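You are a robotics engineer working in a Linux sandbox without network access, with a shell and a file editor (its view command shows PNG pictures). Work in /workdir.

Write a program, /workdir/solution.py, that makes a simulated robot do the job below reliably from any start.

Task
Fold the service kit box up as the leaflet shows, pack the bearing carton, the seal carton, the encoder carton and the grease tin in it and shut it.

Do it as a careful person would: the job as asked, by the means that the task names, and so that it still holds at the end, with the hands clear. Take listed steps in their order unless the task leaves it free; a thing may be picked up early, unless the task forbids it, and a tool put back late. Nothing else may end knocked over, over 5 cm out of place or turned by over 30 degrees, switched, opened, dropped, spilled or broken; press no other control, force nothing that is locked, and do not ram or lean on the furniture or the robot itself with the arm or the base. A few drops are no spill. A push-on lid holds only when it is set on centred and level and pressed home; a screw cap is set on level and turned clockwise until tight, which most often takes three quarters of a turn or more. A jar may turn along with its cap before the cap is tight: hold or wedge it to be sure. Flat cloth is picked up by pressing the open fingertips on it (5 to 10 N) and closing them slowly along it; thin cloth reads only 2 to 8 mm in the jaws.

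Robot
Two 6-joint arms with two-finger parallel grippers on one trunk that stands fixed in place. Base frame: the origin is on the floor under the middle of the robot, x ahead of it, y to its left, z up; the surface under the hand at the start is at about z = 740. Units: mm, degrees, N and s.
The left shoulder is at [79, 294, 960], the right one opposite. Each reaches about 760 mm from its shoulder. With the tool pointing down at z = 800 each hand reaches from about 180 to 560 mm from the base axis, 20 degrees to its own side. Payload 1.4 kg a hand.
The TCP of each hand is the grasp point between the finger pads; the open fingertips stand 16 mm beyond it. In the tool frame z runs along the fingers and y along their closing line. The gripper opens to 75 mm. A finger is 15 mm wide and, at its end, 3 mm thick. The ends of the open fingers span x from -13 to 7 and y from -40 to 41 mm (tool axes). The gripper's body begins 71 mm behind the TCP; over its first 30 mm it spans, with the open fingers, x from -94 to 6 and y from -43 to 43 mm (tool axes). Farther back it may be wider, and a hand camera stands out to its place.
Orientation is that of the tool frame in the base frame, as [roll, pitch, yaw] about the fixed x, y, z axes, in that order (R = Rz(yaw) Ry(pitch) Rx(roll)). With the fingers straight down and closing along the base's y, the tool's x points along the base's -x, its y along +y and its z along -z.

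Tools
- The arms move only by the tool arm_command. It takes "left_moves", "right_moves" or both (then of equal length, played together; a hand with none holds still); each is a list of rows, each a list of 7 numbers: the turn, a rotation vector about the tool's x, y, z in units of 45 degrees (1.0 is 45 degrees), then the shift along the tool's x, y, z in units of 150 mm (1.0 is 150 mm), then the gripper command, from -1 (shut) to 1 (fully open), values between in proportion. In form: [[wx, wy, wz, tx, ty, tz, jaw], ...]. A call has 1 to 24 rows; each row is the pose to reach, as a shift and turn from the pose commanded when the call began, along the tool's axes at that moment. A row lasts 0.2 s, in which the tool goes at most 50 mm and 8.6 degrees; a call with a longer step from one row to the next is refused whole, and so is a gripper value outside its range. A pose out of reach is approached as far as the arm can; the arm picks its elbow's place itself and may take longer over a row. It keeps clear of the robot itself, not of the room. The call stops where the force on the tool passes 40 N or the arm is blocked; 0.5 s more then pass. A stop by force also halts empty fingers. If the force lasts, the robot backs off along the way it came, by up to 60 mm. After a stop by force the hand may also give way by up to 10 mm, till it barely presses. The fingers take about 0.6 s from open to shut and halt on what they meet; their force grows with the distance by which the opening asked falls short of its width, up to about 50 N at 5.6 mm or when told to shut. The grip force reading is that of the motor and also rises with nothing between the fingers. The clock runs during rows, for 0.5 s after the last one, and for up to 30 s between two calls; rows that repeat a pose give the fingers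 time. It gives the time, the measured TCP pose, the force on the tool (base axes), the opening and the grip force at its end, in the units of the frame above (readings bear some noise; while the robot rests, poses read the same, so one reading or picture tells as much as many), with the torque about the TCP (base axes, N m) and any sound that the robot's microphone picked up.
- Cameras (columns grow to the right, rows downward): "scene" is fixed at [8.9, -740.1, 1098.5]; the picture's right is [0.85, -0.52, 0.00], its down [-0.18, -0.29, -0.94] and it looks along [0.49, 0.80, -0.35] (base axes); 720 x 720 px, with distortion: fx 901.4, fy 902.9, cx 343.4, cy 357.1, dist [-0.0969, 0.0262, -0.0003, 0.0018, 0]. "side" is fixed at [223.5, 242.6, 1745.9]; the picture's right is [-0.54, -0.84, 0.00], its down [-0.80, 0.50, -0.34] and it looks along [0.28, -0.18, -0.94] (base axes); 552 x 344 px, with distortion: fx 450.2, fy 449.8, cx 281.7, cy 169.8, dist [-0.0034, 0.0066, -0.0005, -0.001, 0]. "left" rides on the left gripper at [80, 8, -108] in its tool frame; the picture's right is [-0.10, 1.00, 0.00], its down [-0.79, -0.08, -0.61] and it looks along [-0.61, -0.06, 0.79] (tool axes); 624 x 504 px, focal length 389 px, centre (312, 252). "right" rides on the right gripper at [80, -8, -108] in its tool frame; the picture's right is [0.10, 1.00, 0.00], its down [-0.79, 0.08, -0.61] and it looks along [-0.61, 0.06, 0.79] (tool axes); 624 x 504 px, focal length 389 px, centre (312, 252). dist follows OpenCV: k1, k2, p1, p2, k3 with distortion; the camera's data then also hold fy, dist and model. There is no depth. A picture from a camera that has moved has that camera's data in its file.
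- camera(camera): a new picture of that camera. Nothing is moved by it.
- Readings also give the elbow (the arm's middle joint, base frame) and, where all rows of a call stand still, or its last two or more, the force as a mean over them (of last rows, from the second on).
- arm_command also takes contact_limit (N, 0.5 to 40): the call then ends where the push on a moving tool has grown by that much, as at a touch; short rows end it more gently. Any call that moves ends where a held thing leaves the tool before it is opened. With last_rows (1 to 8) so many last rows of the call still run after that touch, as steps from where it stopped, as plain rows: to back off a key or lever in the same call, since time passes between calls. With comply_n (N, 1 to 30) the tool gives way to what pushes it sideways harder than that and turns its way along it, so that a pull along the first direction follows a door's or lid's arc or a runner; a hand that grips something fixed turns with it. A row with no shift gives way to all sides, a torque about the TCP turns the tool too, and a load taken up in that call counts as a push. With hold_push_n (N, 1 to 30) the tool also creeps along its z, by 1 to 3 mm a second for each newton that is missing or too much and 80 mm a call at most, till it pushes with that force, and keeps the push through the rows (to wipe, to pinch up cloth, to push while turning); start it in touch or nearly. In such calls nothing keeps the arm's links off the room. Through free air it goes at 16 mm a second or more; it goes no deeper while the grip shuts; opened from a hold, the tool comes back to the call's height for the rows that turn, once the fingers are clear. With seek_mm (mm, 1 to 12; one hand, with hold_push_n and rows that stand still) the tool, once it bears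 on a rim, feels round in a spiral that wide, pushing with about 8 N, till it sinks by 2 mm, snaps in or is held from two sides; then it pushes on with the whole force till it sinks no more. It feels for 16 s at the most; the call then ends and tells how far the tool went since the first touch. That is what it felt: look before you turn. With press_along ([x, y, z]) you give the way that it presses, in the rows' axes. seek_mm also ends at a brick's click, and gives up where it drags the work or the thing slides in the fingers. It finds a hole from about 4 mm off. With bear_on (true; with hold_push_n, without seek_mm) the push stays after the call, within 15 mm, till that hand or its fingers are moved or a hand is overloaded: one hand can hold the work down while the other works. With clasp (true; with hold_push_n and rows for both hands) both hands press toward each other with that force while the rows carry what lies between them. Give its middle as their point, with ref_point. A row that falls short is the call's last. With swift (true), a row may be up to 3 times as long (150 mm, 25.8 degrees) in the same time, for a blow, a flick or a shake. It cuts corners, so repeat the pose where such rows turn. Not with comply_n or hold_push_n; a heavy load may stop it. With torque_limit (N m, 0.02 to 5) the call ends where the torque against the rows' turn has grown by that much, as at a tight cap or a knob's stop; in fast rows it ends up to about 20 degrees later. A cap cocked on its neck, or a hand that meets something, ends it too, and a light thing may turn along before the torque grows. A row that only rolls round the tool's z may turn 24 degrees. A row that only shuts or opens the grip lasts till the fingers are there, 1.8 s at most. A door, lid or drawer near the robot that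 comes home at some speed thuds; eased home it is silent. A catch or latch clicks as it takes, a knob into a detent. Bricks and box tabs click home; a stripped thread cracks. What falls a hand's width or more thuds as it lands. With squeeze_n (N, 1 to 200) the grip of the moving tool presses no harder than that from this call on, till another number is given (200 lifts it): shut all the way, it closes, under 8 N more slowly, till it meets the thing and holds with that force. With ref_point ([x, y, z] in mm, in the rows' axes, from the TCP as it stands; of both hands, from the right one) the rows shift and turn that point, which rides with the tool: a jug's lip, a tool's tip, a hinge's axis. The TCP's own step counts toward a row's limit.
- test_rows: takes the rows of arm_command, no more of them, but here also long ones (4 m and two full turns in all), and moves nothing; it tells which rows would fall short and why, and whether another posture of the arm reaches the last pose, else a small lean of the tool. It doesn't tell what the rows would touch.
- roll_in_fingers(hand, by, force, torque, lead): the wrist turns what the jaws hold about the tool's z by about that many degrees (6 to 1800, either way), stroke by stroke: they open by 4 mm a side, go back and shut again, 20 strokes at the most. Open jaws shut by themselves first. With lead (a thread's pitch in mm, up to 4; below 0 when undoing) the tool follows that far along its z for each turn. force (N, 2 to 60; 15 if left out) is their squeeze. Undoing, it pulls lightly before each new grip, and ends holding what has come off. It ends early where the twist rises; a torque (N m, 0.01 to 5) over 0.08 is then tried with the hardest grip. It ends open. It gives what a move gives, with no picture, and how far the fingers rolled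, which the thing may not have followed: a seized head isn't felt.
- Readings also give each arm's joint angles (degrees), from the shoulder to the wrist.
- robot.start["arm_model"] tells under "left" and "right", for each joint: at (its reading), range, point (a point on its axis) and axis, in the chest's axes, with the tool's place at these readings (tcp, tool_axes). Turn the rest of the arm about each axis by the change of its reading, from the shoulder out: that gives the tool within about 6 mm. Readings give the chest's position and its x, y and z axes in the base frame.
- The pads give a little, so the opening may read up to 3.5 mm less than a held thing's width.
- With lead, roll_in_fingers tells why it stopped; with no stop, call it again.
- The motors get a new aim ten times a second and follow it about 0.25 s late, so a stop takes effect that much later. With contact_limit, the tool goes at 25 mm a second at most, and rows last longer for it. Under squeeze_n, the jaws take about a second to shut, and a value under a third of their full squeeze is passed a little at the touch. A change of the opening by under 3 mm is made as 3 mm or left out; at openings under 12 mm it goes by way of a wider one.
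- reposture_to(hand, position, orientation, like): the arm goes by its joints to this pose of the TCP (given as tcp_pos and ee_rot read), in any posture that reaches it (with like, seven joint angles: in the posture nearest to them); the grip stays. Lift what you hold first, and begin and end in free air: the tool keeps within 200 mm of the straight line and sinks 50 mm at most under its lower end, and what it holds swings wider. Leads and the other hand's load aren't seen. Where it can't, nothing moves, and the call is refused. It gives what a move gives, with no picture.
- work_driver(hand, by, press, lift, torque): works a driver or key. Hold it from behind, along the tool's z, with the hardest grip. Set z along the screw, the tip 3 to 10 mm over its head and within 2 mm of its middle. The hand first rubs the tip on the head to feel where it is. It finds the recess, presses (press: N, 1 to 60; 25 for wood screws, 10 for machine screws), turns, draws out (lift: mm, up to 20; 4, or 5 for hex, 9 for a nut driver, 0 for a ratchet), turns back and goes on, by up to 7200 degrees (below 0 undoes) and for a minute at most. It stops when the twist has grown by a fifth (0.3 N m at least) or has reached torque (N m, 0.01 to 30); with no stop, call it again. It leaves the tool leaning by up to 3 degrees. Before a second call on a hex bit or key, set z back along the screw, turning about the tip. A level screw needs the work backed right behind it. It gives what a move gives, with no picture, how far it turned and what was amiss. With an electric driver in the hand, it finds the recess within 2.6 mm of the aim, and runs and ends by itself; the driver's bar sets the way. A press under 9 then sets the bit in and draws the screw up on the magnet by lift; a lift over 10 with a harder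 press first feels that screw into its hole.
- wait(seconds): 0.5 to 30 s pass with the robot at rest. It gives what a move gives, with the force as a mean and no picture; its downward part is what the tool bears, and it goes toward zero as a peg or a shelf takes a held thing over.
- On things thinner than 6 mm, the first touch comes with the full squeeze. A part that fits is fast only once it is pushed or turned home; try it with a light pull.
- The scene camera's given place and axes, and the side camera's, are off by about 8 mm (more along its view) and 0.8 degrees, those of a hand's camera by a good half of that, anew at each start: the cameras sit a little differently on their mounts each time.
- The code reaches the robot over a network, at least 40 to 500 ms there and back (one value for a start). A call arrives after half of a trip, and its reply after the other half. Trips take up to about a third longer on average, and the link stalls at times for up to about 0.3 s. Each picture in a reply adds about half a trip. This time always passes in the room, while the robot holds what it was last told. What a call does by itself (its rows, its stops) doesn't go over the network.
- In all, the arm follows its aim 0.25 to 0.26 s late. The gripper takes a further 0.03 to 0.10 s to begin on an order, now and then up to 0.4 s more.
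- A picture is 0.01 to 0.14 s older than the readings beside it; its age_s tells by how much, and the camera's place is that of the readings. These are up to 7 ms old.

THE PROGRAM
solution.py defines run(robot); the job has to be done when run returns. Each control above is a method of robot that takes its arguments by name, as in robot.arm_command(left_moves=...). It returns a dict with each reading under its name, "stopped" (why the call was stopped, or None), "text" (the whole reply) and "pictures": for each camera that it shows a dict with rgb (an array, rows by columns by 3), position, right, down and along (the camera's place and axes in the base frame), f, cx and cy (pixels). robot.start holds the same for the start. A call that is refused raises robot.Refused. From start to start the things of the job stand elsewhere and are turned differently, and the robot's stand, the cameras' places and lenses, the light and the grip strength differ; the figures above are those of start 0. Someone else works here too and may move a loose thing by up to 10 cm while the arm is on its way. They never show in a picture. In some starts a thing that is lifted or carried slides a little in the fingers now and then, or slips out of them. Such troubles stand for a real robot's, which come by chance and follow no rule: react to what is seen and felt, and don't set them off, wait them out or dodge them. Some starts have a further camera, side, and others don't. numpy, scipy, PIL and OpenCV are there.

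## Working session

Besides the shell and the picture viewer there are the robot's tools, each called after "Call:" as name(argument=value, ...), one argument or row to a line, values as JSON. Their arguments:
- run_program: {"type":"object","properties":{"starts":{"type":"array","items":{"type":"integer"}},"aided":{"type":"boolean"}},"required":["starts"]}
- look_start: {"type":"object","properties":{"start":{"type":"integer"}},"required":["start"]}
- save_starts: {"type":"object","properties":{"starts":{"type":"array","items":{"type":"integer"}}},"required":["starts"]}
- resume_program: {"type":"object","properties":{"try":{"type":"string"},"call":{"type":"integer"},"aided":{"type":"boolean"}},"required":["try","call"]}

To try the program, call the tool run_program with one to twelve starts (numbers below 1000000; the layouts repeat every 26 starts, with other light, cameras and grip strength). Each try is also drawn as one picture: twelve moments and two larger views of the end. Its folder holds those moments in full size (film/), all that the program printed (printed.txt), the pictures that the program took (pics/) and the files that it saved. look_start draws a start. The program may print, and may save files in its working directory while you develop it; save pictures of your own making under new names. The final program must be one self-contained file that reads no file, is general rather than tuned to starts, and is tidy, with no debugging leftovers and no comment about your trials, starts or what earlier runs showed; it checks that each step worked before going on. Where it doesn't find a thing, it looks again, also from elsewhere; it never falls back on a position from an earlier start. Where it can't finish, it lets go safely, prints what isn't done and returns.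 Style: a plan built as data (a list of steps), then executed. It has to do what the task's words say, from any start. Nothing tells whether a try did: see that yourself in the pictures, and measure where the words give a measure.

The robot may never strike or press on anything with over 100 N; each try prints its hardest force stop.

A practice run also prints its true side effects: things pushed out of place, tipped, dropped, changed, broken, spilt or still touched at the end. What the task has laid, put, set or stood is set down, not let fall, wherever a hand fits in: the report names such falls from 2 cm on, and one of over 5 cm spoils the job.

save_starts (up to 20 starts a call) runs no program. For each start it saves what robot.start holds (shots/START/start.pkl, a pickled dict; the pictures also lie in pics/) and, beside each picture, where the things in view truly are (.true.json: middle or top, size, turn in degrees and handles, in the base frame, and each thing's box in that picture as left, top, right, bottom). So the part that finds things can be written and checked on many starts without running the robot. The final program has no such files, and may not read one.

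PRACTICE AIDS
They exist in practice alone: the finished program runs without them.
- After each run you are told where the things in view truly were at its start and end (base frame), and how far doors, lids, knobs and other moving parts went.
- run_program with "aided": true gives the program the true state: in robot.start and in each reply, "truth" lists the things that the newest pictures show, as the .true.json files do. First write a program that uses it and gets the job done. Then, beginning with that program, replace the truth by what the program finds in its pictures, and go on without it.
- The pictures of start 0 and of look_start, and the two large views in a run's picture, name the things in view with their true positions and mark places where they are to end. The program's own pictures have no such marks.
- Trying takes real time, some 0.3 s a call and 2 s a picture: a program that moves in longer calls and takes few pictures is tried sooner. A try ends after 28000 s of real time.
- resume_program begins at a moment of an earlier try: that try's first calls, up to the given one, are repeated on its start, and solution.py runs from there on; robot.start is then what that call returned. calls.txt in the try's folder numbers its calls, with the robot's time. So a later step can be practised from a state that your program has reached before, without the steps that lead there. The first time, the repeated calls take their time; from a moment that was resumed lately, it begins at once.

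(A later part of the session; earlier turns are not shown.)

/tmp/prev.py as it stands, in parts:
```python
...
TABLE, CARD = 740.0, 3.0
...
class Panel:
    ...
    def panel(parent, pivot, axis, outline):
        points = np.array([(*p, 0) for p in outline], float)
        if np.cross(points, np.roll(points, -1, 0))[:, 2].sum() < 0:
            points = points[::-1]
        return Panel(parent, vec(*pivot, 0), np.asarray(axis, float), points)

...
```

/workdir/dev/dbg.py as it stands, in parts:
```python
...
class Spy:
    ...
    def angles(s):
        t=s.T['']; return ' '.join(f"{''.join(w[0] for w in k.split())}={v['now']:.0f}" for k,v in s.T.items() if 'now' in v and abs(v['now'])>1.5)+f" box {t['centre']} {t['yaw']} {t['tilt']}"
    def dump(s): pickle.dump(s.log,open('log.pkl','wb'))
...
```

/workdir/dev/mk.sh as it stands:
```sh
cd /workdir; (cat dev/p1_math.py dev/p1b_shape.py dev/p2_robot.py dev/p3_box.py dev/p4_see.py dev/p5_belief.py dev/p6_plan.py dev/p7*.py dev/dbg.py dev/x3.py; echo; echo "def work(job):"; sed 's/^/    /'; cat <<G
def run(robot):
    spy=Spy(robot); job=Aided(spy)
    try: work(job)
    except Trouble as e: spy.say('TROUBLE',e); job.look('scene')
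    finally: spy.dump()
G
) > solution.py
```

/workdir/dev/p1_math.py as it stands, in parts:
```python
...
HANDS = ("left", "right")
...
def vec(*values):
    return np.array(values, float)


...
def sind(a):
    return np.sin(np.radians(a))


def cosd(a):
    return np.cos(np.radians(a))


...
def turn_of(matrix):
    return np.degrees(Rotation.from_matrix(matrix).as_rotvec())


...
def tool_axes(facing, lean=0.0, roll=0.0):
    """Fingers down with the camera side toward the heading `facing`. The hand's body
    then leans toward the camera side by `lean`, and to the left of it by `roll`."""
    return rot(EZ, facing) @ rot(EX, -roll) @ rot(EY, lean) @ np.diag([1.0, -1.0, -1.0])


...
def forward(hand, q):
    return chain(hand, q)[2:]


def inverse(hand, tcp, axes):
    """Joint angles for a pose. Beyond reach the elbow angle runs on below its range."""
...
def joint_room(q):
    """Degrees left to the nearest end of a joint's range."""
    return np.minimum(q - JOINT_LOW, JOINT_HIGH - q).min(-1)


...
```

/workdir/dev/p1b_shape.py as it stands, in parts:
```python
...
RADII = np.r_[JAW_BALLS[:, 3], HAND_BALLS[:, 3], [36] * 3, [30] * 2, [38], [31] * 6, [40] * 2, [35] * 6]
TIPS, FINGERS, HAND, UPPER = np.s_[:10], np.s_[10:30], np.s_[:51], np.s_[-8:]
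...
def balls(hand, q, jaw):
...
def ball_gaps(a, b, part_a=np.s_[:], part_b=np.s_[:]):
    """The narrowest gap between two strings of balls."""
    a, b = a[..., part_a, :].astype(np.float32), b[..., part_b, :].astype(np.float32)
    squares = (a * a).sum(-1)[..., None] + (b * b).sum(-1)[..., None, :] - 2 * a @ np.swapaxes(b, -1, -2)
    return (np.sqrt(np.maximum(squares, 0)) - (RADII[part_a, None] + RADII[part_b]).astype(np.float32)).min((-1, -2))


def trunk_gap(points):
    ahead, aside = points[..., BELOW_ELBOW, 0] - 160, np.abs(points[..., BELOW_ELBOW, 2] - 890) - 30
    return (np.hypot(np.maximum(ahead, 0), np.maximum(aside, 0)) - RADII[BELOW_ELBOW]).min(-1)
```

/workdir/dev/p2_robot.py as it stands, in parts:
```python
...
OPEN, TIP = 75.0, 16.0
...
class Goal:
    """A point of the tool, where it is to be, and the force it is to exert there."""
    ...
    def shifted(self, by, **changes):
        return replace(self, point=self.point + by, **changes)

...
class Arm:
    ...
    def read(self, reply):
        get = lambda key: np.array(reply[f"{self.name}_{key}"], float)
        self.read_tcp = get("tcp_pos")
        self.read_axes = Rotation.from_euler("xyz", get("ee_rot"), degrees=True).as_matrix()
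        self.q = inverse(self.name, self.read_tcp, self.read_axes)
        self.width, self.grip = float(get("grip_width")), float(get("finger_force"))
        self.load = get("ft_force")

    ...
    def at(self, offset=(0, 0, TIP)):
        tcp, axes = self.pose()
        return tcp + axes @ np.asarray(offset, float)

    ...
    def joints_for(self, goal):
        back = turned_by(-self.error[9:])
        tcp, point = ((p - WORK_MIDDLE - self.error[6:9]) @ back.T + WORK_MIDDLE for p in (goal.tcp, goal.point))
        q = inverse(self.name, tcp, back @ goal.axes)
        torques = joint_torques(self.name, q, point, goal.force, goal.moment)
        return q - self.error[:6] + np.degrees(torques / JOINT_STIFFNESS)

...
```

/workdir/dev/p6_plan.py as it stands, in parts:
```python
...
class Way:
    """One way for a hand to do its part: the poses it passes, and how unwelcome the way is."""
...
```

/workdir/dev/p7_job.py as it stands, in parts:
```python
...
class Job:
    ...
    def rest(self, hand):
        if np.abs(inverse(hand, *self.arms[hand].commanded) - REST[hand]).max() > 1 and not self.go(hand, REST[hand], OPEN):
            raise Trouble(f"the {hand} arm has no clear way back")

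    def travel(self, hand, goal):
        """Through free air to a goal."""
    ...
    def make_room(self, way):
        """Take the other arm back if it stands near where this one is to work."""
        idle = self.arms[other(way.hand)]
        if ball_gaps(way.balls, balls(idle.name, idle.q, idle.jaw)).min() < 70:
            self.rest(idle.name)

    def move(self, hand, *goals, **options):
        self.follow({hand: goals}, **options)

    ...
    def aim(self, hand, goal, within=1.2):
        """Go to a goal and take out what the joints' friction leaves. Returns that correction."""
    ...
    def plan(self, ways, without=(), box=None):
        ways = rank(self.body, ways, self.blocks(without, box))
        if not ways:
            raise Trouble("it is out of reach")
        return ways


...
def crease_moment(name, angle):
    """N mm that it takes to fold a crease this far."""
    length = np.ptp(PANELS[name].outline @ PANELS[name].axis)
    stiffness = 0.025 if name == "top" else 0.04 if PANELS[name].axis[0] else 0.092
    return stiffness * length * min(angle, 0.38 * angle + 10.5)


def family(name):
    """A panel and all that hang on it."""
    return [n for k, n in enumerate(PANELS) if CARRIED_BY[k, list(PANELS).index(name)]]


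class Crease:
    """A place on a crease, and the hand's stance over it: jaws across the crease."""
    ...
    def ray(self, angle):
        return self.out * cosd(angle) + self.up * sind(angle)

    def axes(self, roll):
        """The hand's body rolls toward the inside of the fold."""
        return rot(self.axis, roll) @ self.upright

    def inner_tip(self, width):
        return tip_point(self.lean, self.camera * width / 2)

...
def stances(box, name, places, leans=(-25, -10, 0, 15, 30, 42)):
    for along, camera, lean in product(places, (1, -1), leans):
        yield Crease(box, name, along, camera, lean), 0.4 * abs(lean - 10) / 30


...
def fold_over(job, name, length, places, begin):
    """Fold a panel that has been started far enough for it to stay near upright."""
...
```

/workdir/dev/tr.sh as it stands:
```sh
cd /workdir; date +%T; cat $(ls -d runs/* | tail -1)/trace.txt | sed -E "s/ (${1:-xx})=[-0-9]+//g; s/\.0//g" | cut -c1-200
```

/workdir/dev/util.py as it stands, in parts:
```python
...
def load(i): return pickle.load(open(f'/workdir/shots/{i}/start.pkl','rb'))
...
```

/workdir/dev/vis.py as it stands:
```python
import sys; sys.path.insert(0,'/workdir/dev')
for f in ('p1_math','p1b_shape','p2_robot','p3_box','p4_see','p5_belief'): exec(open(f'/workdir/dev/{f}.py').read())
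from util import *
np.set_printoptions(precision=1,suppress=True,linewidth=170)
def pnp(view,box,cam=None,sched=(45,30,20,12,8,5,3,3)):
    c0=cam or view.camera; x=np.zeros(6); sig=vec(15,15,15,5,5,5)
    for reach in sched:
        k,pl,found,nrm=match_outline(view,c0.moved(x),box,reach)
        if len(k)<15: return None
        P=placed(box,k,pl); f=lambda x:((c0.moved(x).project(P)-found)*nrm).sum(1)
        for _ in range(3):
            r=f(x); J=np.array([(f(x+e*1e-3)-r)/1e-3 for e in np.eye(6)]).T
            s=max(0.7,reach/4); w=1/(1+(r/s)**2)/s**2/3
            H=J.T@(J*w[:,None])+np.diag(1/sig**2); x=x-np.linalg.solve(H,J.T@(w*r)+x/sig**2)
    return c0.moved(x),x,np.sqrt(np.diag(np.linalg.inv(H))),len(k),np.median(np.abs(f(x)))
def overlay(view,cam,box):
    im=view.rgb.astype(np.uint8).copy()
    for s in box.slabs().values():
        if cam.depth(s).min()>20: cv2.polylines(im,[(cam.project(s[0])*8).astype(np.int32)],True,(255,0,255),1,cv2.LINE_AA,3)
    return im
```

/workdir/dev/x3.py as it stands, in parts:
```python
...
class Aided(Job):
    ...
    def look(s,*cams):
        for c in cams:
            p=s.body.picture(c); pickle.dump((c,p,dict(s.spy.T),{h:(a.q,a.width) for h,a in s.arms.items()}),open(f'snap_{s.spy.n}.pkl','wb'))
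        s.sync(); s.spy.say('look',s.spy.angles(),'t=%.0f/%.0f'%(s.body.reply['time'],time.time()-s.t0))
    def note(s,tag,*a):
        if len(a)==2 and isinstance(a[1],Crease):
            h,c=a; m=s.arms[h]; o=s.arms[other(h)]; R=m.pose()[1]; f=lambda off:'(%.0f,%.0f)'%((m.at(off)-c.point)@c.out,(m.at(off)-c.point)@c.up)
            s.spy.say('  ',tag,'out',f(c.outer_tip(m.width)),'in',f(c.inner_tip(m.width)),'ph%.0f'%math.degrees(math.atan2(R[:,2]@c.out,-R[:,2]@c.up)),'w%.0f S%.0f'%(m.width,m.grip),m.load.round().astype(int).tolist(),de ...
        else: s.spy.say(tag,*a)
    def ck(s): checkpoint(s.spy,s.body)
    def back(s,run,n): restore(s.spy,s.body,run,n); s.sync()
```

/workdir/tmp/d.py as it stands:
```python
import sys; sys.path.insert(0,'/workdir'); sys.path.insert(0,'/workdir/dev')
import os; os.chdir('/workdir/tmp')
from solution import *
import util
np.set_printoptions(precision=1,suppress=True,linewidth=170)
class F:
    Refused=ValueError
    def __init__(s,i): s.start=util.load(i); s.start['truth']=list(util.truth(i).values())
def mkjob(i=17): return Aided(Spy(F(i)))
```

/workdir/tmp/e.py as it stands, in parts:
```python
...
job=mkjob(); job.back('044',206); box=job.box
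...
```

```bash
cd /workdir; cat >> dev/p7_job.py <<'E'


def pinch_path(crease, length, inside, begin, end, slide, weight=22.0):
    """The inner finger bears on the parent panel and creeps toward the crease as the jaws close.
    That keeps the outer finger pressed to the panel's edge, which it takes up."""
    path = []
    for share in np.linspace(0, 1, 9):
        angle = begin + share * (end - begin)
        foot = crease.point - (inside - slide * share) * crease.out + CARD / 2 * crease.up
        span = crease.point + length * crease.ray(angle) - CARD / 2 * crease.ray(angle + 90) - foot
        width, roll = np.linalg.norm(span), math.degrees(math.atan2(span @ crease.up, span @ crease.out))
        lift = crease_moment(crease.name, angle) / length * crease.ray(angle + 90)
        path.append(Goal(foot, crease.axes(roll), width - 2.5, crease.inner_tip(width), -weight * crease.up, np.cross(span, lift) / 1000))
    return path


def pinch_up(job, name, length, places, end=45):
    box, ways = job.box, []
    inside = OPEN - length - 7
    above = lambda crease, foot, height: Goal(foot + height * crease.up, crease.axes(-2.3), OPEN, crease.inner_tip(OPEN))
    for (crease, cost), hand in product(stances(box, name, places), HANDS):
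        path = pinch_path(crease, length, inside, 0, end, 10)
        ways.append(Way(hand, [above(crease, path[0].point, 70), path[0], path[-1]], cost, crease))
    way = job.plan(ways, family(name))[0]
    hand, arm = way.hand, job.arms[way.hand]
    job.note("pinch", name, hand, way.detail.stance, "%.1f" % way.cost)
    job.make_room(way)
    job.travel(hand, way.goals[0])
    job.look(hand)
    crease = Crease(job.box, name, *way.detail.stance)
    foot = pinch_path(crease, length, inside, 0, end, 10)[0].point
    stand = above(crease, foot + job.aim(hand, above(crease, foot, 8)) * (1, 1, 0), 0)
    both = replace(stand, force=-12 * crease.up, moment=np.cross(45 * crease.out, -12 * crease.up) / 1000)
    job.move(hand, stand, both, step=12, hold=1)
    job.note("stand", hand, crease)
    job.move(hand, replace(both, jaw=length - 5, offset=crease.inner_tip(OPEN - 6)), hold=4, squeeze_n=7)
    job.note("touch", hand, crease)
    inside = arm.width - length
    path = pinch_path(crease, length, inside, 0, end, min(10, inside - 2))
    shift = (arm.at(crease.inner_tip(arm.width)) - path[0].point) * (1, 1, 0)
    path = [g.shifted(shift) for g in path]
    job.move(hand, replace(path[0], moment=np.cross(15 * crease.out, path[0].force) / 1000), hold=2, squeeze_n=200)
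    job.note("bite", hand, crease)
    for part in (path[:3], path[3:5], path[5:7], path[7:]):
        job.move(hand, *part, turn=8, step=45)
        job.note("roll", hand, crease)
    width, foot = arm.width, arm.at(crease.inner_tip(arm.width))
    job.move(hand, Goal(foot, crease.axes(15), OPEN, crease.inner_tip(OPEN), -5 * crease.up), above(crease, foot, 8), above(crease, foot, 70))
    job.look(hand)
E
cat > tmp/body.txt <<'E'
job.back('044',206)
for s,m in ((1,'+'),(-1,'-')):
    pinch_up(job,'wing'+m,43.8,(205,228,250))
pinch_up(job,'flap',44.4,(-30,0,30))
job.ck()
E
bash dev/mk.sh < tmp/body.txt; python3 dev/fake.py 17 044 206
```

```text
206 pinch wing+ left (250, -1, 0) 0.3
218 pinch wing- left (205, 1, 15) 0.2
230 pinch flap left (30, -1, 15) 0.1
242 CHECKPOINT 242
 1 s
```

Call:
resume_program(
  try="044_start17",
  call=206,
  aided=true,
)

```text
start 17: the program ran to its end; ended at 429 s after 42 calls; force stops 0; side effects: none; picture: runs/046_start17/film.png
truly, at the start (base frame, mm): service kit box middle [391.0, -77.0, 741.0], turned 0.0 degrees; bearing carton middle [302.0, -438.0, 748.0], turned 109.0 degrees; service kit box inside top [391.0, -75.0, 743.0], turned 0.0 degrees; seal carton middle [438.0, -441.0, 748.0], turned -105.0 degrees; encoder carton middle [551.0, 367.0, 749.0], turned 67.0 degrees; grease tin middle [265.0, 311.0, 749.0], turned 45.0 degrees; service kit box left back ear middle [273.0, 31.0, 741.0], turned to 0.0 degrees (shut 90.0, open 0.0); service kit box left lid wing middle [284.0, 138.0, 741.0], turned to 0.0 degrees (shut 90.0, open 0.0); service kit box back wall middle [391.0, 31.0, 741.0], turned to -0.0 degrees (shut 90.0, open 0.0); service kit box left side middle [272.0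, -76.0, 741.0], turned to 0.0 degrees (shut 90.0, open 0.0); service kit box lid middle [391.0, 134.0, 741.0], turned to 0.0 degrees (shut 90.0, open 0.0); service kit box left front ear middle [272.0, -184.0, 741.0], turned to -0.0 degrees (shut 90.0, open 0.0); service kit box front wall middle [390.0, -185.0, 741.0], turned to -0.0 degrees (shut 90.0, open 0.0); service kit box wall top middle [390.0, -215.0, 741.0], turned to -0.0 degrees (shut 90.0, open 0.0); service kit box inner wall middle [390.0, -244.0, 741.0], turned to -0.0 degrees (shut 90.0, open 0.0); service kit box lid flap middle [391.0, 233.0, 741.0], turned to 0.0 degrees (shut 90.0, open 0.0)
truly, at the end (base frame, mm): service kit box middle [391.0, -78.0, 741.0], turned 5.0 degrees; bearing carton middle [302.0, -438.0, 748.0], turned 109.0 degrees; service kit box inside top [391.0, -76.0, 743.0], turned 5.0 degrees; seal carton middle [438.0, -441.0, 748.0], turned -105.0 degrees; encoder carton middle [551.0, 367.0, 749.0], turned 67.0 degrees; grease tin middle [265.0, 311.0, 749.0], turned 45.0 degrees; service kit box lid flap middle [361.0, 231.0, 742.0], turned to 0.6 degrees (shut 90.0, open 0.0); service kit box lid middle [371.0, 133.0, 741.0], turned to -0.0 degrees (shut 90.0, open 0.0); service kit box right lid wing middle [477.0, 146.0, 742.0], turned to 0.3 degrees (shut 90.0, open 0.0); service kit box left lid wing middle [263.0, 126.0, 743.0], turned to 4.6 degrees (shut 90.0, open 0.0); service kit box back wall middle [380.0, 30.0, 742.0], turned to 0.0 degrees (shut 90.0, open 0.0); service kit box right back ear middle [446.0, 12.0, 769.0], turned to 78.9 degrees (shut 90.0, open 0.0); service kit box left back ear middle [320.0, 0.0, 769.0], turned to 79.4 degrees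 (shut 90.0, open 0.0); service kit box wall top middle [398.0, -156.0, 795.0], turned to 80.6 degrees (shut 90.0, open 0.0); service kit box front wall middle [399.0, -159.0, 768.0], turned to 89.5 degrees (shut 90.0, open 0.0); service kit box inner wall middle [398.0, -152.0, 770.0], turned to 98.5 degrees (shut 90.0, open 0.0)
truly, parts that move: service kit box left back ear turns from 90 (shut) to 0 (open) degrees: 0 at the start, 0 to 79.6 on the way, 79.4 at the end; service kit box left lid wing turns from 90 (shut) to 0 (open) degrees: 0 at the start, 0 to 19.6 on the way, 4.6 at the end; service kit box back wall turns from 90 (shut) to 0 (open) degrees: -0 at the start, -0.1 to 0.3 on the way, 0 at the end; service kit box left side turns from 90 (shut) to 0 (open) degrees: 0 at the start, 0 to 88.9 on the way, 88.8 at the end; service kit box lid turns from 90 (shut) to 0 (open) degrees: 0 at the start, -0.3 to 0.1 on the way, -0 at the end; service kit box left front ear turns from 90 (shut) to 0 (open) degrees: -0 at the start, -0 to 89.9 on the way, 89.6 at the end; service kit box front wall turns from 90 (shut) to 0 (open) degrees: -0 at the start, -0 to 90.4 on the way, 89.5 at the end; service kit box wall top turns from 90 (shut) to 0 (open) degrees: -0 at the start, -0 to 81 on the way, 80.6 at the end
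```

```bash
cd /workdir; bash dev/tr.sh 'lbe|rbe|ls|rs|lfe|rfe|fw|wt|iw'
```

```text
03:43:13
206 pinch wing+ left (250, -1, 0) 0.3
208 look box [392, -79, 741] 5 0 t=374/2
212    stand out (48,-5) in (-27,-1) ph-3 w75 S0 [3, 0, 10] 32mm 5° | [1, 0, 1] [392, -79, 741] 5
213    touch out (43,-5) in (-24,-2) ph-2 w67 S7 [1, 0, 10] 33mm 5° | [1, 1, 1] [392, -79, 742] 5
214    bite out (44,-6) in (-23,-4) ph-2 w67 S14 [4, -3, 19] 55mm 7° | [1, 1, 0] [392, -79, 742] 5
215    roll out (42,2) in (-20,-4) ph5 w62 S4 [4, -2, 18] 53mm 7° | [0, 0, 2] rlw=10 [391, -80, 742] 5
216    roll out (39,9) in (-18,-4) ph13 w58 S0 [4, -3, 17] 59mm 9° | [0, 1, 0] [391, -80, 742] 5
217    roll out (32,16) in (-18,-4) ph22 w54 S0 [0, 0, 19] 67mm 11° | [1, 0, 0] [391, -80, 742] 5
218    roll out (25,22) in (-18,-4) ph31 w51 S0 [-1, 0, 21] 75mm 13° | [1, 0, 1] [392, -80, 742] 5
220 look box [392, -80, 742] 5 0 t=390/10
220 pinch wing- left (205, 1, 15) 0.2
222 look box [392, -80, 742] 5 0 t=392/11
226    stand out (53,-5) in (-22,-2) ph-2 w75 S0 [2, -1, 10] 15mm 2° | [1, 0, 0] [392, -80, 742] 5
227    touch out (48,-5) in (-19,-3) ph-2 w68 S5 [-3, 0, 10] 13mm 2° | [0, 0, 1] [391, -79, 742] 6
228    bite out (52,-6) in (-12,-5) ph-2 w64 S0 [3, -2, 18] 45mm 8° | [0, 1, 1] [391, -79, 742] 6
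229    roll out (50,1) in (-13,-4) ph5 w63 S9 [-1, -1, 17] 46mm 9° | [1, 1, 0] llw=9 [391, -79, 742] 6
230    roll out (48,10) in (-11,-3) ph13 w60 S7 [-2, -1, 16] 37mm 7° | [0, 0, 0] llw=20 [391, -79, 742] 6
231    roll out (42,18) in (-8,-2) ph22 w54 S0 [0, -1, 17] 30mm 4° | [0, 1, 1] llw=5 [391, -79, 742] 5
232    roll out (34,24) in (-10,-2) ph31 w51 S0 [1, -2, 17] 32mm 3° | [0, 0, 0] llw=5 [391, -79, 742] 5
234 look llw=5 box [391, -79, 742] 5 0 t=409/19
234 pinch flap left (30, -1, 15) 0.1
236 look llw=5 box [391, -79, 742] 5 0 t=412/21
240    stand out (54,-3) in (-20,-2) ph-0 w74 S0 [1, 0, 9] 24mm 4° | [0, 0, -1] llw=5 [391, -79, 742] 5
241    touch out (47,-4) in (-19,-3) ph-1 w67 S5 [0, 2, 10] 23mm 4° | [0, 0, 1] llw=5 [391, -78, 742] 5
242    bite out (50,-5) in (-15,-4) ph-1 w65 S9 [2, -2, 18] 56mm 9° | [0, 1, 0] llw=5 [391, -78, 742] 5
243    roll out (49,2) in (-12,-4) ph6 w61 S0 [1, 0, 17] 54mm 10° | [0, 0, 0] llw=5 [391, -79, 742] 5
244    roll out (44,10) in (-12,-3) ph14 w58 S0 [-1, 1, 17] 50mm 9° | [0, 1, 0] llw=5 [391, -78, 742] 5
245    roll out (37,17) in (-13,-3) ph22 w54 S0 [0, 0, 17] 47mm 8° | [0, 0, 1] llw=5 [391, -78, 742] 5
246    roll out (29,24) in (-13,-3) ph32 w51 S0 [-1, 2, 18] 47mm 8° | [1, 1, 1] llw=5 [391, -78, 742] 5
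248 look llw=5 box [391, -78, 741] 5 0 t=428/30
248 CHECKPOINT 248
```

```bash
cd /workdir; python3 - <<'E'
s=open('dev/p7_job.py').read()
a=s.index("    job.move(hand, replace(path[0], moment=np.cross(15")
b=s.index("    width, foot = arm.width, arm.at(crease.inner_tip(arm.width))\n    job.move(hand, Goal(foot, crease.axes(15)")
s=s[:a]+'''    job.move(hand, replace(path[0], jaw=0, moment=np.cross(15 * crease.out, path[0].force) / 1000), squeeze_n=7)
    job.note("bite", hand, crease)
    if squeeze < 200:
        path = [replace(g, jaw=0) for g in path]
    job.move(hand, replace(path[0], moment=np.cross(15 * crease.out, path[0].force) / 1000), *path[1:], turn=8, step=45, squeeze_n=squeeze)
    job.note("roll", hand, crease)
'''+s[b:]
s=s.replace("def pinch_up(job, name, length, places, end=45):","def pinch_up(job, name, length, places, end=45, squeeze=200):")
s=s.replace("weight=22.0","weight=27.0").replace("width - 2.5, crease.inner_tip(width), -weight","width - 4, crease.inner_tip(width), -weight").replace("min(10, inside - 2)","min(14, inside - 2)")
open('dev/p7_job.py','w').write(s)
E
cat > tmp/body.txt <<'E'
job.back('044',206)
pinch_up(job,'wing+',43.8,(205,228,250))
pinch_up(job,'wing-',43.8,(205,228,250),squeeze=18)
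pinch_up(job,'flap',44.4,(-30,0,30),squeeze=14)
job.ck()
E
bash dev/mk.sh < tmp/body.txt; python3 dev/fake.py 17 044 206
```

```text
206 pinch wing+ left (250, -1, -10) 1.0
215 pinch wing- left (205, 1, 15) 0.2
224 pinch flap left (30, -1, 15) 0.2
233 CHECKPOINT 233
 1 s
```

Call:
resume_program(
  try="044_start17",
  call=206,
  aided=true,
)

```text
start 17: the program ran to its end; ended at 421 s after 33 calls; force stops 0; side effects: none; picture: runs/047_start17/film.png
truly, at the start (base frame, mm): service kit box middle [391.0, -77.0, 741.0], turned 0.0 degrees; bearing carton middle [302.0, -438.0, 748.0], turned 109.0 degrees; service kit box inside top [391.0, -75.0, 743.0], turned 0.0 degrees; seal carton middle [438.0, -441.0, 748.0], turned -105.0 degrees; encoder carton middle [551.0, 367.0, 749.0], turned 67.0 degrees; grease tin middle [265.0, 311.0, 749.0], turned 45.0 degrees; service kit box left back ear middle [273.0, 31.0, 741.0], turned to 0.0 degrees (shut 90.0, open 0.0); service kit box left lid wing middle [284.0, 138.0, 741.0], turned to 0.0 degrees (shut 90.0, open 0.0); service kit box back wall middle [391.0, 31.0, 741.0], turned to -0.0 degrees (shut 90.0, open 0.0); service kit box left side middle [272.0, -76.0, 741.0], turned to 0.0 degrees (shut 90.0, open 0.0); service kit box lid middle [391.0, 134.0, 741.0], turned to 0.0 degrees (shut 90.0, open 0.0); service kit box left front ear middle [272.0, -184.0, 741.0], turned to -0.0 degrees (shut 90.0, open 0.0); service kit box front wall middle [390.0, -185.0, 741.0], turned to -0.0 degrees (shut 90.0, open 0.0); service kit box wall top middle [390.0, -215.0, 741.0], turned to -0.0 degrees (shut 90.0, open 0.0); service kit box inner wall middle [390.0, -244.0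, 741.0], turned to -0.0 degrees (shut 90.0, open 0.0); service kit box lid flap middle [391.0, 233.0, 741.0], turned to 0.0 degrees (shut 90.0, open 0.0)
truly, at the end (base frame, mm): service kit box middle [390.0, -79.0, 741.0], turned 6.0 degrees; bearing carton middle [302.0, -438.0, 748.0], turned 109.0 degrees; service kit box inside top [390.0, -77.0, 743.0], turned 6.0 degrees; seal carton middle [438.0, -441.0, 748.0], turned -105.0 degrees; encoder carton middle [551.0, 367.0, 749.0], turned 67.0 degrees; grease tin middle [265.0, 311.0, 749.0], turned 45.0 degrees; service kit box lid flap middle [357.0, 229.0, 743.0], turned to 4.8 degrees (shut 90.0, open 0.0); service kit box lid middle [367.0, 131.0, 741.0], turned to -0.0 degrees (shut 90.0, open 0.0); service kit box right lid wing middle [474.0, 146.0, 743.0], turned to 4.1 degrees (shut 90.0, open 0.0); service kit box left lid wing middle [261.0, 123.0, 747.0], turned to 16.3 degrees (shut 90.0, open 0.0); service kit box back wall middle [378.0, 29.0, 741.0], turned to 0.0 degrees (shut 90.0, open 0.0); service kit box right back ear middle [444.0, 11.0, 769.0], turned to 78.9 degrees (shut 90.0, open 0.0); service kit box left back ear middle [318.0, -3.0, 769.0], turned to 79.4 degrees (shut 90.0, open 0.0); service kit box wall top middle [398.0, -157.0, 795.0], turned to 80.6 degrees (shut 90.0, open 0.0); service kit box front wall middle [398.0, -160.0, 768.0], turned to 89.5 degrees (shut 90.0, open 0.0); service kit box inner wall middle [398.0, -153.0, 770.0], turned to 98.5 degrees (shut 90.0, open 0.0)
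truly, parts that move: service kit box left back ear turns from 90 (shut) to 0 (open) degrees: 0 at the start, 0 to 79.5 on the way, 79.4 at the end; service kit box left lid wing turns from 90 (shut) to 0 (open) degrees: 0 at the start, 0 to 16.3 on the way, 16.3 at the end; service kit box back wall turns from 90 (shut) to 0 (open) degrees: -0 at the start, -0.3 to 0.1 on the way, 0 at the end; service kit box left side turns from 90 (shut) to 0 (open) degrees: 0 at the start, 0 to 88.9 on the way, 88.8 at the end; service kit box lid turns from 90 (shut) to 0 (open) degrees: 0 at the start, -0.1 to 0.2 on the way, -0 at the end; service kit box left front ear turns from 90 (shut) to 0 (open) degrees: -0 at the start, -0 to -0 on the way, -0 at the end; service kit box front wall turns from 90 (shut) to 0 (open) degrees: -0 at the start, -0 to 89.5 on the way, 89.5 at the end; service kit box wall top turns from 90 (shut) to 0 (open) degrees: -0 at the start, -0 to 80.6 on the way, 80.6 at the end
```

```bash
cd /workdir; bash dev/tr.sh 'lbe|rbe|ls|rs|lfe|rfe|fw|wt|iw'
```

```text
03:44:17
206 pinch wing+ left (250, -1, -10) 1
208 look box [392, -79, 741] 5 0 t=374/2
212    stand out (48,-5) in (-27,-2) ph-3 w75 S0 [1, 0, 10] 34mm 5° | [0, 0, 0] [392, -79, 741] 5
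213    touch out (44,-5) in (-24,-2) ph-2 w68 S5 [2, 0, 10] 35mm 6° | [0, 0, -1] [392, -79, 742] 5
214    bite out (44,-8) in (-24,-5) ph-2 w68 S5 [4, -2, 22] 70mm 9° | [0, 0, 1] [392, -79, 742] 5
215    roll out (24,19) in (-14,-6) ph33 w46 S0 [-2, -2, 24] 91mm 17° | [0, 0, 1] rlw=4 [391, -81, 742] 6
217 look rlw=4 box [391, -81, 742] 6 0 t=388/8
217 pinch wing- left (228, 1, 0) 0.2
219 look rlw=4 box [391, -81, 742] 6 0 t=390/9
223    stand out (54,-4) in (-21,-2) ph-2 w75 S0 [-1, 0, 7] 10mm 2° | [1, 0, 2] rlw=4 [391, -81, 742] 6
224    touch out (46,-3) in (-15,-2) ph-2 w61 S4 [-1, -1, 7] 10mm 2° | [1, 0, 1] rlw=4 [390, -81, 742] 6
225    bite out (49,-6) in (-9,-4) ph-2 w58 S8 [2, -1, 21] 38mm 8° | [1, 0, 1] rlw=4 [390, -81, 742] 6
226    roll out (24,22) in (-7,-2) ph37 w39 S0 [6, -3, 19] 46mm 6° | [1, 0, 1] llw=16 rlw=4 [390, -81, 742] 6
228 look llw=16 rlw=4 box [390, -81, 742] 6 0 t=403/15
228 pinch flap left (30, -1, 15) 0.2
230 look llw=16 rlw=4 box [390, -81, 742] 6 0 t=407/17
234    stand out (54,-3) in (-21,-2) ph-0 w75 S0 [-1, 1, 9] 22mm 4° | [0, 2, 0] llw=16 rlw=4 [390, -81, 742] 6
235    touch out (47,-3) in (-20,-2) ph-1 w67 S7 [-2, 2, 9] 22mm 3° | [1, 0, 0] llw=16 rlw=4 [390, -80, 742] 6
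236    bite out (53,-6) in (-14,-6) ph-0 w67 S8 [2, -1, 20] 65mm 11° | [1, 0, 0] llw=16 rlw=4 [390, -80, 742] 6
237    roll out (1,6) in (-16,-4) ph30 w19 S0 [0, -2, 20] 52mm 8° | [1, 0, 0] llw=16 lf=5 rlw=4 [390, -79, 742] 6
239 look llw=16 lf=5 rlw=4 box [390, -79, 741] 6 0 t=421/23
239 CHECKPOINT 239
```

```bash
cd /workdir; python3 - <<'E'
s=open('dev/p7_job.py').read()
s=s[:s.index("def pinch_path")]+'''def pinch_path(crease, length, inside, begin, weight=27.0):
    """The inner finger stands on the parent panel. The outer one is squeezed to the panel's
    edge and takes it up as the hand rolls."""
    foot, path = crease.point - inside * crease.out + CARD / 2 * crease.up, []
    below = min(length * sind(begin), 12)
    for angle in np.arange(begin, 90, 6):
        span = crease.point + length * crease.ray(angle) - CARD / 2 * crease.ray(angle + 90) - foot
        width = math.sqrt(span @ span - below ** 2)
        roll = math.degrees(math.atan2(span @ crease.up, span @ crease.out) - math.atan2(below, width))
        lift = crease_moment(crease.name, angle - 0.7 * begin) / length * crease.ray(angle + 90)
        if roll < (32 if begin < 8 else 45):
            path.append(Goal(foot, crease.axes(roll), 0, crease.inner_tip(width), -weight * crease.up, np.cross(span, lift) / 1000))
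    return path


def pinch_up(job, name, length, places, squeeze=18):
    box, ways = job.box, []
    above = lambda crease, foot, height: Goal(foot + height * crease.up, crease.axes(-2.3), OPEN, crease.inner_tip(OPEN))
    for (crease, cost), hand in product(stances(box, name, places), HANDS):
        path = [replace(g, jaw=length + 20) for g in pinch_path(crease, length, OPEN - length - 7, 10)]
        ways.append(Way(hand, [above(crease, path[0].point, 70), path[0], path[-1]], cost, crease))
    way = job.plan(ways, family(name))[0]
    hand, arm = way.hand, job.arms[way.hand]
    job.note("pinch", name, hand, way.detail.stance, "%.1f" % way.cost)
    job.make_room(way)
    job.travel(hand, way.goals[0])
    for _ in range(5):
        job.look(hand)
        begin = job.box.angles[name]
        if begin > 30:
            break
        crease = Crease(job.box, name, *way.detail.stance)
        foot = pinch_path(crease, length, OPEN - length * cosd(begin) - 7, begin)[0].point
        stand = above(crease, foot + job.aim(hand, above(crease, foot, 8 + length * sind(begin))) * (1, 1, 0), 0)
        both = replace(stand, force=-13 * crease.up, moment=np.cross(30 * crease.out, -13 * crease.up) / 1000)
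        job.move(hand, stand, both, step=12)
        job.move(hand, replace(both, jaw=0, offset=crease.inner_tip(OPEN - 6)), hold=2, squeeze_n=5)
        job.note("touch", hand, crease)
        path = pinch_path(crease, length, arm.width - length * cosd(begin), begin)
        shift = (arm.at(crease.inner_tip(arm.width)) - path[0].point) * (1, 1, 0)
        path = [g.shifted(shift) for g in path]
        bite = replace(path[0], moment=np.cross(12 * crease.out, path[0].force) / 1000)
        job.move(hand, bite)
        job.move(hand, bite, *path[1:], turn=8, step=45, squeeze_n=squeeze)
        job.note("roll", hand, crease)
        foot = arm.at(crease.inner_tip(arm.width))
        job.move(hand, Goal(foot, crease.axes(15), OPEN, crease.inner_tip(OPEN), -5 * crease.up), above(crease, foot, 8), above(crease, foot, 70))
'''
open('dev/p7_job.py','w').write(s)
E
cat > tmp/body.txt <<'E'
job.back('044',206)
pinch_up(job,'wing+',43.8,(205,228,250))
pinch_up(job,'wing-',43.8,(205,228,250))
pinch_up(job,'flap',44.4,(-30,0,30))
job.ck()
E
bash dev/mk.sh < tmp/body.txt; python3 dev/fake.py 17 044 206
```

```text
206 pinch wing+ left (250, -1, 0) 1.9
247 pinch wing- left (205, 1, 15) 0.6
288 pinch flap left (30, -1, 15) 0.4
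334 CHECKPOINT 334
 2 s
```

Call:
resume_program(
  try="044_start17",
  call=206,
  aided=true,
)

```text
start 17: the program ran to its end; ended at 410 s after 29 calls; force stops 0; side effects: sk box lid is still touched; sk box left dust is still touched; picture: runs/048_start17/film.png
truly, at the start (base frame, mm): service kit box middle [391.0, -77.0, 741.0], turned 0.0 degrees; bearing carton middle [302.0, -438.0, 748.0], turned 109.0 degrees; service kit box inside top [391.0, -75.0, 743.0], turned 0.0 degrees; seal carton middle [438.0, -441.0, 748.0], turned -105.0 degrees; encoder carton middle [551.0, 367.0, 749.0], turned 67.0 degrees; grease tin middle [265.0, 311.0, 749.0], turned 45.0 degrees; service kit box left back ear middle [273.0, 31.0, 741.0], turned to 0.0 degrees (shut 90.0, open 0.0); service kit box left lid wing middle [284.0, 138.0, 741.0], turned to 0.0 degrees (shut 90.0, open 0.0); service kit box back wall middle [391.0, 31.0, 741.0], turned to -0.0 degrees (shut 90.0, open 0.0); service kit box left side middle [272.0, -76.0, 741.0], turned to 0.0 degrees (shut 90.0, open 0.0); service kit box lid middle [391.0, 134.0, 741.0], turned to 0.0 degrees (shut 90.0, open 0.0); service kit box left front ear middle [272.0, -184.0, 741.0], turned to -0.0 degrees (shut 90.0, open 0.0); service kit box front wall middle [390.0, -185.0, 741.0], turned to -0.0 degrees (shut 90.0, open 0.0); service kit box wall top middle [390.0, -215.0, 741.0], turned to -0.0 degrees (shut 90.0, open 0.0); service kit box inner wall middle [390.0, -244.0, 741.0], turned to -0.0 degrees (shut 90.0, open 0.0); service kit box lid flap middle [391.0, 233.0, 741.0], turned to 0.0 degrees (shut 90.0, open 0.0)
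truly, at the end (base frame, mm): service kit box middle [390.0, -80.0, 742.0], turned 6.0 degrees; bearing carton middle [302.0, -438.0, 748.0], turned 109.0 degrees; service kit box inside top [390.0, -79.0, 743.0], turned 6.0 degrees; seal carton middle [438.0, -441.0, 748.0], turned -105.0 degrees; encoder carton middle [551.0, 367.0, 749.0], turned 67.0 degrees; grease tin middle [265.0, 311.0, 749.0], turned 45.0 degrees; service kit box left lid wing middle [260.0, 121.0, 742.0], turned to 0.2 degrees (shut 90.0, open 0.0); service kit box lid middle [367.0, 130.0, 741.0], turned to 0.0 degrees (shut 90.0, open 0.0); service kit box left back ear middle [318.0, -4.0, 769.0], turned to 79.5 degrees (shut 90.0, open 0.0); service kit box back wall middle [378.0, 27.0, 742.0], turned to -0.0 degrees (shut 90.0, open 0.0); service kit box lid flap middle [357.0, 227.0, 742.0], turned to 0.3 degrees (shut 90.0, open 0.0); service kit box right lid wing middle [469.0, 144.0, 755.0], turned to 39.9 degrees (shut 90.0, open 0.0); service kit box right back ear middle [444.0, 10.0, 769.0], turned to 79.0 degrees (shut 90.0, open 0.0); service kit box left side middle [298.0, -90.0, 768.0], turned to 88.8 degrees (shut 90.0, open 0.0); service kit box wall top middle [398.0, -158.0, 795.0], turned to 80.6 degrees (shut 90.0, open 0.0); service kit box right side middle [481.0, -71.0, 768.0], turned to 88.8 degrees (shut 90.0, open 0.0)
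truly, parts that move: service kit box left back ear turns from 90 (shut) to 0 (open) degrees: 0 at the start, 0 to 79.5 on the way, 79.5 at the end; service kit box left lid wing turns from 90 (shut) to 0 (open) degrees: 0 at the start, 0 to 0.2 on the way, 0.2 at the end; service kit box back wall turns from 90 (shut) to 0 (open) degrees: -0 at the start, -0.3 to 0.1 on the way, -0 at the end; service kit box left side turns from 90 (shut) to 0 (open) degrees: 0 at the start, 0 to 88.9 on the way, 88.8 at the end; service kit box lid turns from 90 (shut) to 0 (open) degrees: 0 at the start, -0.1 to 0.2 on the way, 0 at the end; service kit box left front ear turns from 90 (shut) to 0 (open) degrees: -0 at the start, -0 to -0 on the way, -0 at the end; service kit box front wall turns from 90 (shut) to 0 (open) degrees: -0 at the start, -0 to 89.5 on the way, 89.5 at the end; service kit box wall top turns from 90 (shut) to 0 (open) degrees: -0 at the start, -0 to 80.6 on the way, 80.6 at the end
```

```bash
cd /workdir; bash dev/tr.sh 'lbe|rbe|ls|rs|lfe|rfe|fw|wt|iw'
```

```text
03:45:52
206 pinch wing+ left (250, -1, 0) 1.9
208 look box [392, -79, 741] 5 0 t=374/2
213    touch out (44,-5) in (-24,-3) ph-2 w68 S7 [3, 0, 11] 34mm 5° | [0, 0, 0] [392, -79, 742] 5
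215    roll out (23,20) in (-22,-5) ph29 w51 S0 [2, 0, 20] 87mm 16° | [0, 1, 0] rlw=18 [391, -80, 742] 5
217 look rlw=18 box [392, -80, 742] 5 0 t=387/7
222    touch out (41,-5) in (-26,-2) ph-2 w67 S6 [2, 0, 10] 34mm 5° | [0, 0, 0] rlw=18 [392, -79, 742] 5
224    roll out (13,24) in (-21,-5) ph40 w45 S7 [0, 0, 19] 101mm 19° | [1, 0, 0] rlw=82 [392, -79, 742] 5
226 look rlw=40 box [391, -80, 742] 6 0 t=400/14
226 pinch wing- left (205, 1, 15) 0.6
228 look rlw=40 box [391, -80, 742] 6 0 t=402/15
233    touch out (48,-5) in (-19,-3) ph-2 w67 S3 [1, -2, 9] 18mm 3° | [0, 1, 0] rlw=40 [390, -80, 742] 6
234    ! left hand out of reach, approached as far as the arm can: row 2 (row 2: the arm would meet the robot's body; short by 13 mm and 2 degrees)
234 TROUBLE a pose was out of reach
235 look rlw=40 box [390, -80, 742] 6 0 t=410/20
```

```bash
cd /workdir; python3 - <<'E'
s=open('dev/p7_job.py').read()
s=s.replace("""    return path


def pinch_up""","""    return [replace(path[0], moment=np.cross(12 * crease.out, path[0].force) / 1000)] + path[1:]


def pinch_up""")
s=s.replace("""        bite = replace(path[0], moment=np.cross(12 * crease.out, path[0].force) / 1000)
        job.move(hand, bite)
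        job.move(hand, bite, *path[1:], turn=8""","""        job.move(hand, path[0])
        job.move(hand, *path, turn=8""")
s=s.replace("ways.append(Way(hand, [above(crease, path[0].point, 70), path[0], path[-1]], cost, crease))\n    way = job.plan(ways, family(name))[0]\n    hand, arm = way.hand, job.arms[way.hand]\n    job.note(\"pinch\"","ways.append(Way(hand, [above(crease, path[0].point, 70), path[0], path[1], path[-1]], cost, crease))\n    way = job.plan(ways, family(name))[0]\n    hand, arm = way.hand, job.arms[way.hand]\n    job.note(\"pinch\"")
open('dev/p7_job.py','w').write(s)
E
cat > tmp/body.txt <<'E'
job.back('044',206)
for n,L,P in (('wing+',43.8,(205,228,250)),('wing-',43.8,(205,228,250)),('flap',44.4,(-30,0,30))):
    pinch_up(job,n,L,P)
    if n=='flap': job.ck()
    fold_over(job,n,L,P,job.box.angles[n])
job.rest('left'); job.look('scene')
job.ck()
E
bash dev/mk.sh < tmp/body.txt; python3 dev/fake.py 17 044 206; cat > tmp/e.py <<'E'
from d import *
job=mkjob(); job.back('044',206); box=job.box
c=Crease(box,'wing-',205,1,15)
for g in pinch_path(c,43.8,23,0)[:3]:
    q=job.arms['left'].joints_for(g); b=balls('left',q,vec(67)[0]); k=np.argmin(b[:54,0]-RADII[:54]); print(q,forward('left',q)[0],trunk_gap(b),k,b[k],ball_gaps(b,b,HAND,UPPER))
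E
cd tmp; python3 e.py
```

```text
206 pinch wing+ left (250, -1, 0) 1.9
247 fold wing+ left (250, -1, 0) 0.3
259 pinch wing- left (205, 1, 15) 0.6
300 fold wing- left (228, 1, 15) 0.2
312 pinch flap left (30, -1, 15) 0.4
358 CHECKPOINT 358
358 fold flap left (30, -1, 15) 0.1
372 CHECKPOINT 372
 2 s
[-41.7  23.9 142.4  10.   14.6  39.4] [218.1 139.3 733.9] 42.29430281961176 14 [181.7 140.4 785.8] 137.28748
[-39.7  25.5 139.2  14.9  18.1  40.7] [217.3 137.8 736.5] 46.59845550151965 14 [185.  139.2 791.1] 140.86359
[-37.8  27.3 135.6  19.   20.   42.5] [223.6 136.2 738.8] 52.930330320411244 14 [193.9 137.9 794.8] 148.50334
```

```bash
cd /workdir; cat dev/coll.py | head -30; cat > tmp/e.py <<'E'
from d import *
L=pickle.load(open('/workdir/runs/048_start17/log.pkl','rb'))
for n,name,r,p in L[-3:-1]: print(n,name,r['text'][:900])
E
cd tmp; python3 e.py; tail -3 ../runs/048_start17/calls.txt | cut -c1-600
```

```text
exec(open('/workdir/dev/vis.py').read())
import pickle,re,collections
T=pickle.load(open('/workdir/runs/029_start17/tests.pkl','rb')); names='up elb fore knu link J5 J6 cam b1 b2 b3 f f f f'.split()
A=collections.defaultdict(list); Bd=[]; why=collections.Counter(); oks=[]
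for h,Q,qo,t in T:
    o='left' if h=='right' else 'right'; m=re.search(r'\(row (\d+): ([^;]*); short by ([\d.]+)',t); k=int(m[1])-1 if m else 24; why[m[2][:30] if m else 'ok']+=1
    G=segment_gaps(limbs(h,Q),limbs(o,qo))-LIMB_RADII[:,None]-LIMB_RADII
    if m and 'other arm' in m[2] and k>3:
        i,j=np.unravel_index(G[k].argmin(),G[k].shape); A[tuple(sorted((names[i],names[j])))].append((G[k-1].min(),G[k].min()))
    if m and 'body' in m[2] and k>3: Bd.append((h,Q[k-1],Q[k]))
    if k>0: oks.append((h,Q[:k],G[:k].min()))
print(why)
for k,v in sorted(A.items(),key=lambda x:-len(x[1])): v=np.array(v); print(k,len(v),'first short gap',np.percentile(v[:,1],[10,50,100]),'last ok',np.percentile(v[:,0],[0,50]))
def plate(h,q):
    L=limbs(h,q)[...,3:,:,:]; P=L[...,:1,:]+(L[...,1:,:]-L[...,:1,:])*np.linspace(0,1,6)[:,None]
    return P,LIMB_RADII[3:]
for xe,z0,z1 in ((130,880,920),(150,880,920),(170,880,920),(150,860,915),(170,850,915)):
    def gap(h,q):
        P,r=plate(h,q); d=np.hypot(np.maximum(P[...,0]-xe,0),np.maximum(np.abs(P[...,2]-(z0+z1)/2)-(z1-z0)/2,0)).min(-1)-r; return d
    v=np.array([(gap(h,a).min(),gap(h,b).min()) for h,a,b in Bd]); print(xe,z0,z1,len(v),np.percentile(v[:,1],[10,50,90,100]),np.percentile(v[:,0],[0,10,50]),min(gap(h,Q).min() for h,Q,_ in oks).round())
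233 arm_command time: 408.2
left_tcp_pos: [260.3, 107.3, 758.9]
left_ee_rot: [179.6, 16.0, 97.5]
left_ft_force: [0.9, -1.7, 9.4]
left_mean force: [-0.73, 0.57, 11.09]
left_wrist_torque: [0.21, -0.01, -0.01]
left_grip_width: 66.9
left_finger_force: 3.0
left_joint angles: [43.6, 20.1, 0.0, 137.9, 9.1, 80.3, -37.8]
left_elbow: [139.9, 223.2, 1208.0]
right_tcp_pos: [334.5, -322.5, 1013.8]
right_ee_rot: [-177.9, 3.7, 174.8]
right_ft_force: [-0.5, 0.7, 0.0]
right_mean force: [0.18, 0.29, 0.26]
right_wrist_torque: [-0.01, 0.0, 0.02]
right_grip_width: 74.9
right_finger_force: 0.1
right_joint angles: [-3.6, 7.5, 0.0, 88.5, 80.5, 92.2, 1.6]
right_elbow: [114.0, -303.1, 1222.1]
left joints allow a turn about the tool's z of: [20.0, -40.0]
chest position: [-0.1, 0.0, 960.0]
chest axes: [[1.0, 0.0, 0.0001], [0.0, 1.0, 0.0], [-0.0001, 0.0, 1.0]]
234 arm_command time: 409.8
left_tcp_pos: [256.1, 108.6, 757.8]
left_ee_rot: [179.9, 17.3, 97.6]
left_ft_force: [0.8, -1.9, 18.6]
left_wrist_torque: [0.24, -0.13, -0.02]
left_grip_width: 61.4
left_finger_force: 6.3
left_joint angles: [43.3, 19.3, 0.0, 139.8, 7.3, 79.3, -37.8]
left_elbow: [138.0, 225.8, 1209.1]
left hand out of reach, approached as far as the arm can: row 2 (row 2: the arm would meet the robot's body; short by 13.0 mm and 2.0 degrees)
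right_tcp_pos: [334.5, -322.5, 1013.8]
right_ee_rot: [-177.9, 3.6, 174.8]
right_ft_force: [0.4, 0.7, 0.5]
right_wrist_torque: [0.03, -0.01, 0.01]
right_grip_width: 74.9
right_finger_force: 0.1
right_joint angles: [-3.6, 7.4, 0.0, 88.5, 80.5, 92.2, 1.6]
right_elbow: [114.0, -303.1, 1222.1]
left joints allow a turn about the tool's z of: [10.0, -30.0]
chest position: [-0.1, -0.1, 960.0]
chest axes: [[1.0, 0.0, 0.0002], [0.0, 1.0, 0.0001], [-0.0002, -0.0001, 1
233 408.2 s arm_command
234 409.8 s arm_command
235 409.9 s camera
```

```bash
cd /workdir; ls runs/048_start17/film runs/048_start17/pics | tail -22
```

```text
04_392s.png
05_392s.png
06_410s.png
07_410s.png
08_410s.png
09_410s.png
10_410s.png
11_410s.png

runs/048_start17/pics:
255_right.json
255_right.png
257_left.json
257_left.png
266_left.json
266_left.png
276_left.json
276_left.png
278_left.json
278_left.png
285_scene.json
285_scene.png
```

```bash
cd /workdir; cat > tmp/body.txt <<'E'
job.back('044',206)
arm=job.arms['left']; t0,a0=arm.commanded; out=[]
ch=np.random.default_rng(1)
def probe(y,z,R,jaw=67):
    P=[vec(x,y,z) for x in np.linspace(300,162,24)]
    if joint_room(inverse('left',P[0],R))<2: return
    rows=[[float(v) for v in (*turn_of(a0.T@R)/45,*a0.T@(p-t0)/150,2*jaw/75-1)] for p in P]
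    t=job.spy.r.test_rows(left_moves=rows)['text']; m=re.search(r'\(row (\d+): ([^;]*); short by ([\d.]+)',t)
    out.append((inverse('left',np.array(P),R),jaw,t))
probe(139,734,forward('left',vec(-41.7,23.9,142.4,10,14.6,39.4))[1])
for _ in range(160):
    probe(ch.uniform(-20,280),ch.uniform(690,800),tool_axes(ch.uniform(30,250),ch.uniform(-25,40),ch.uniform(-30,30)))
pickle.dump(out,open('tests.pkl','wb'))
E
bash dev/mk.sh < tmp/body.txt
```

```text
(no output)
```

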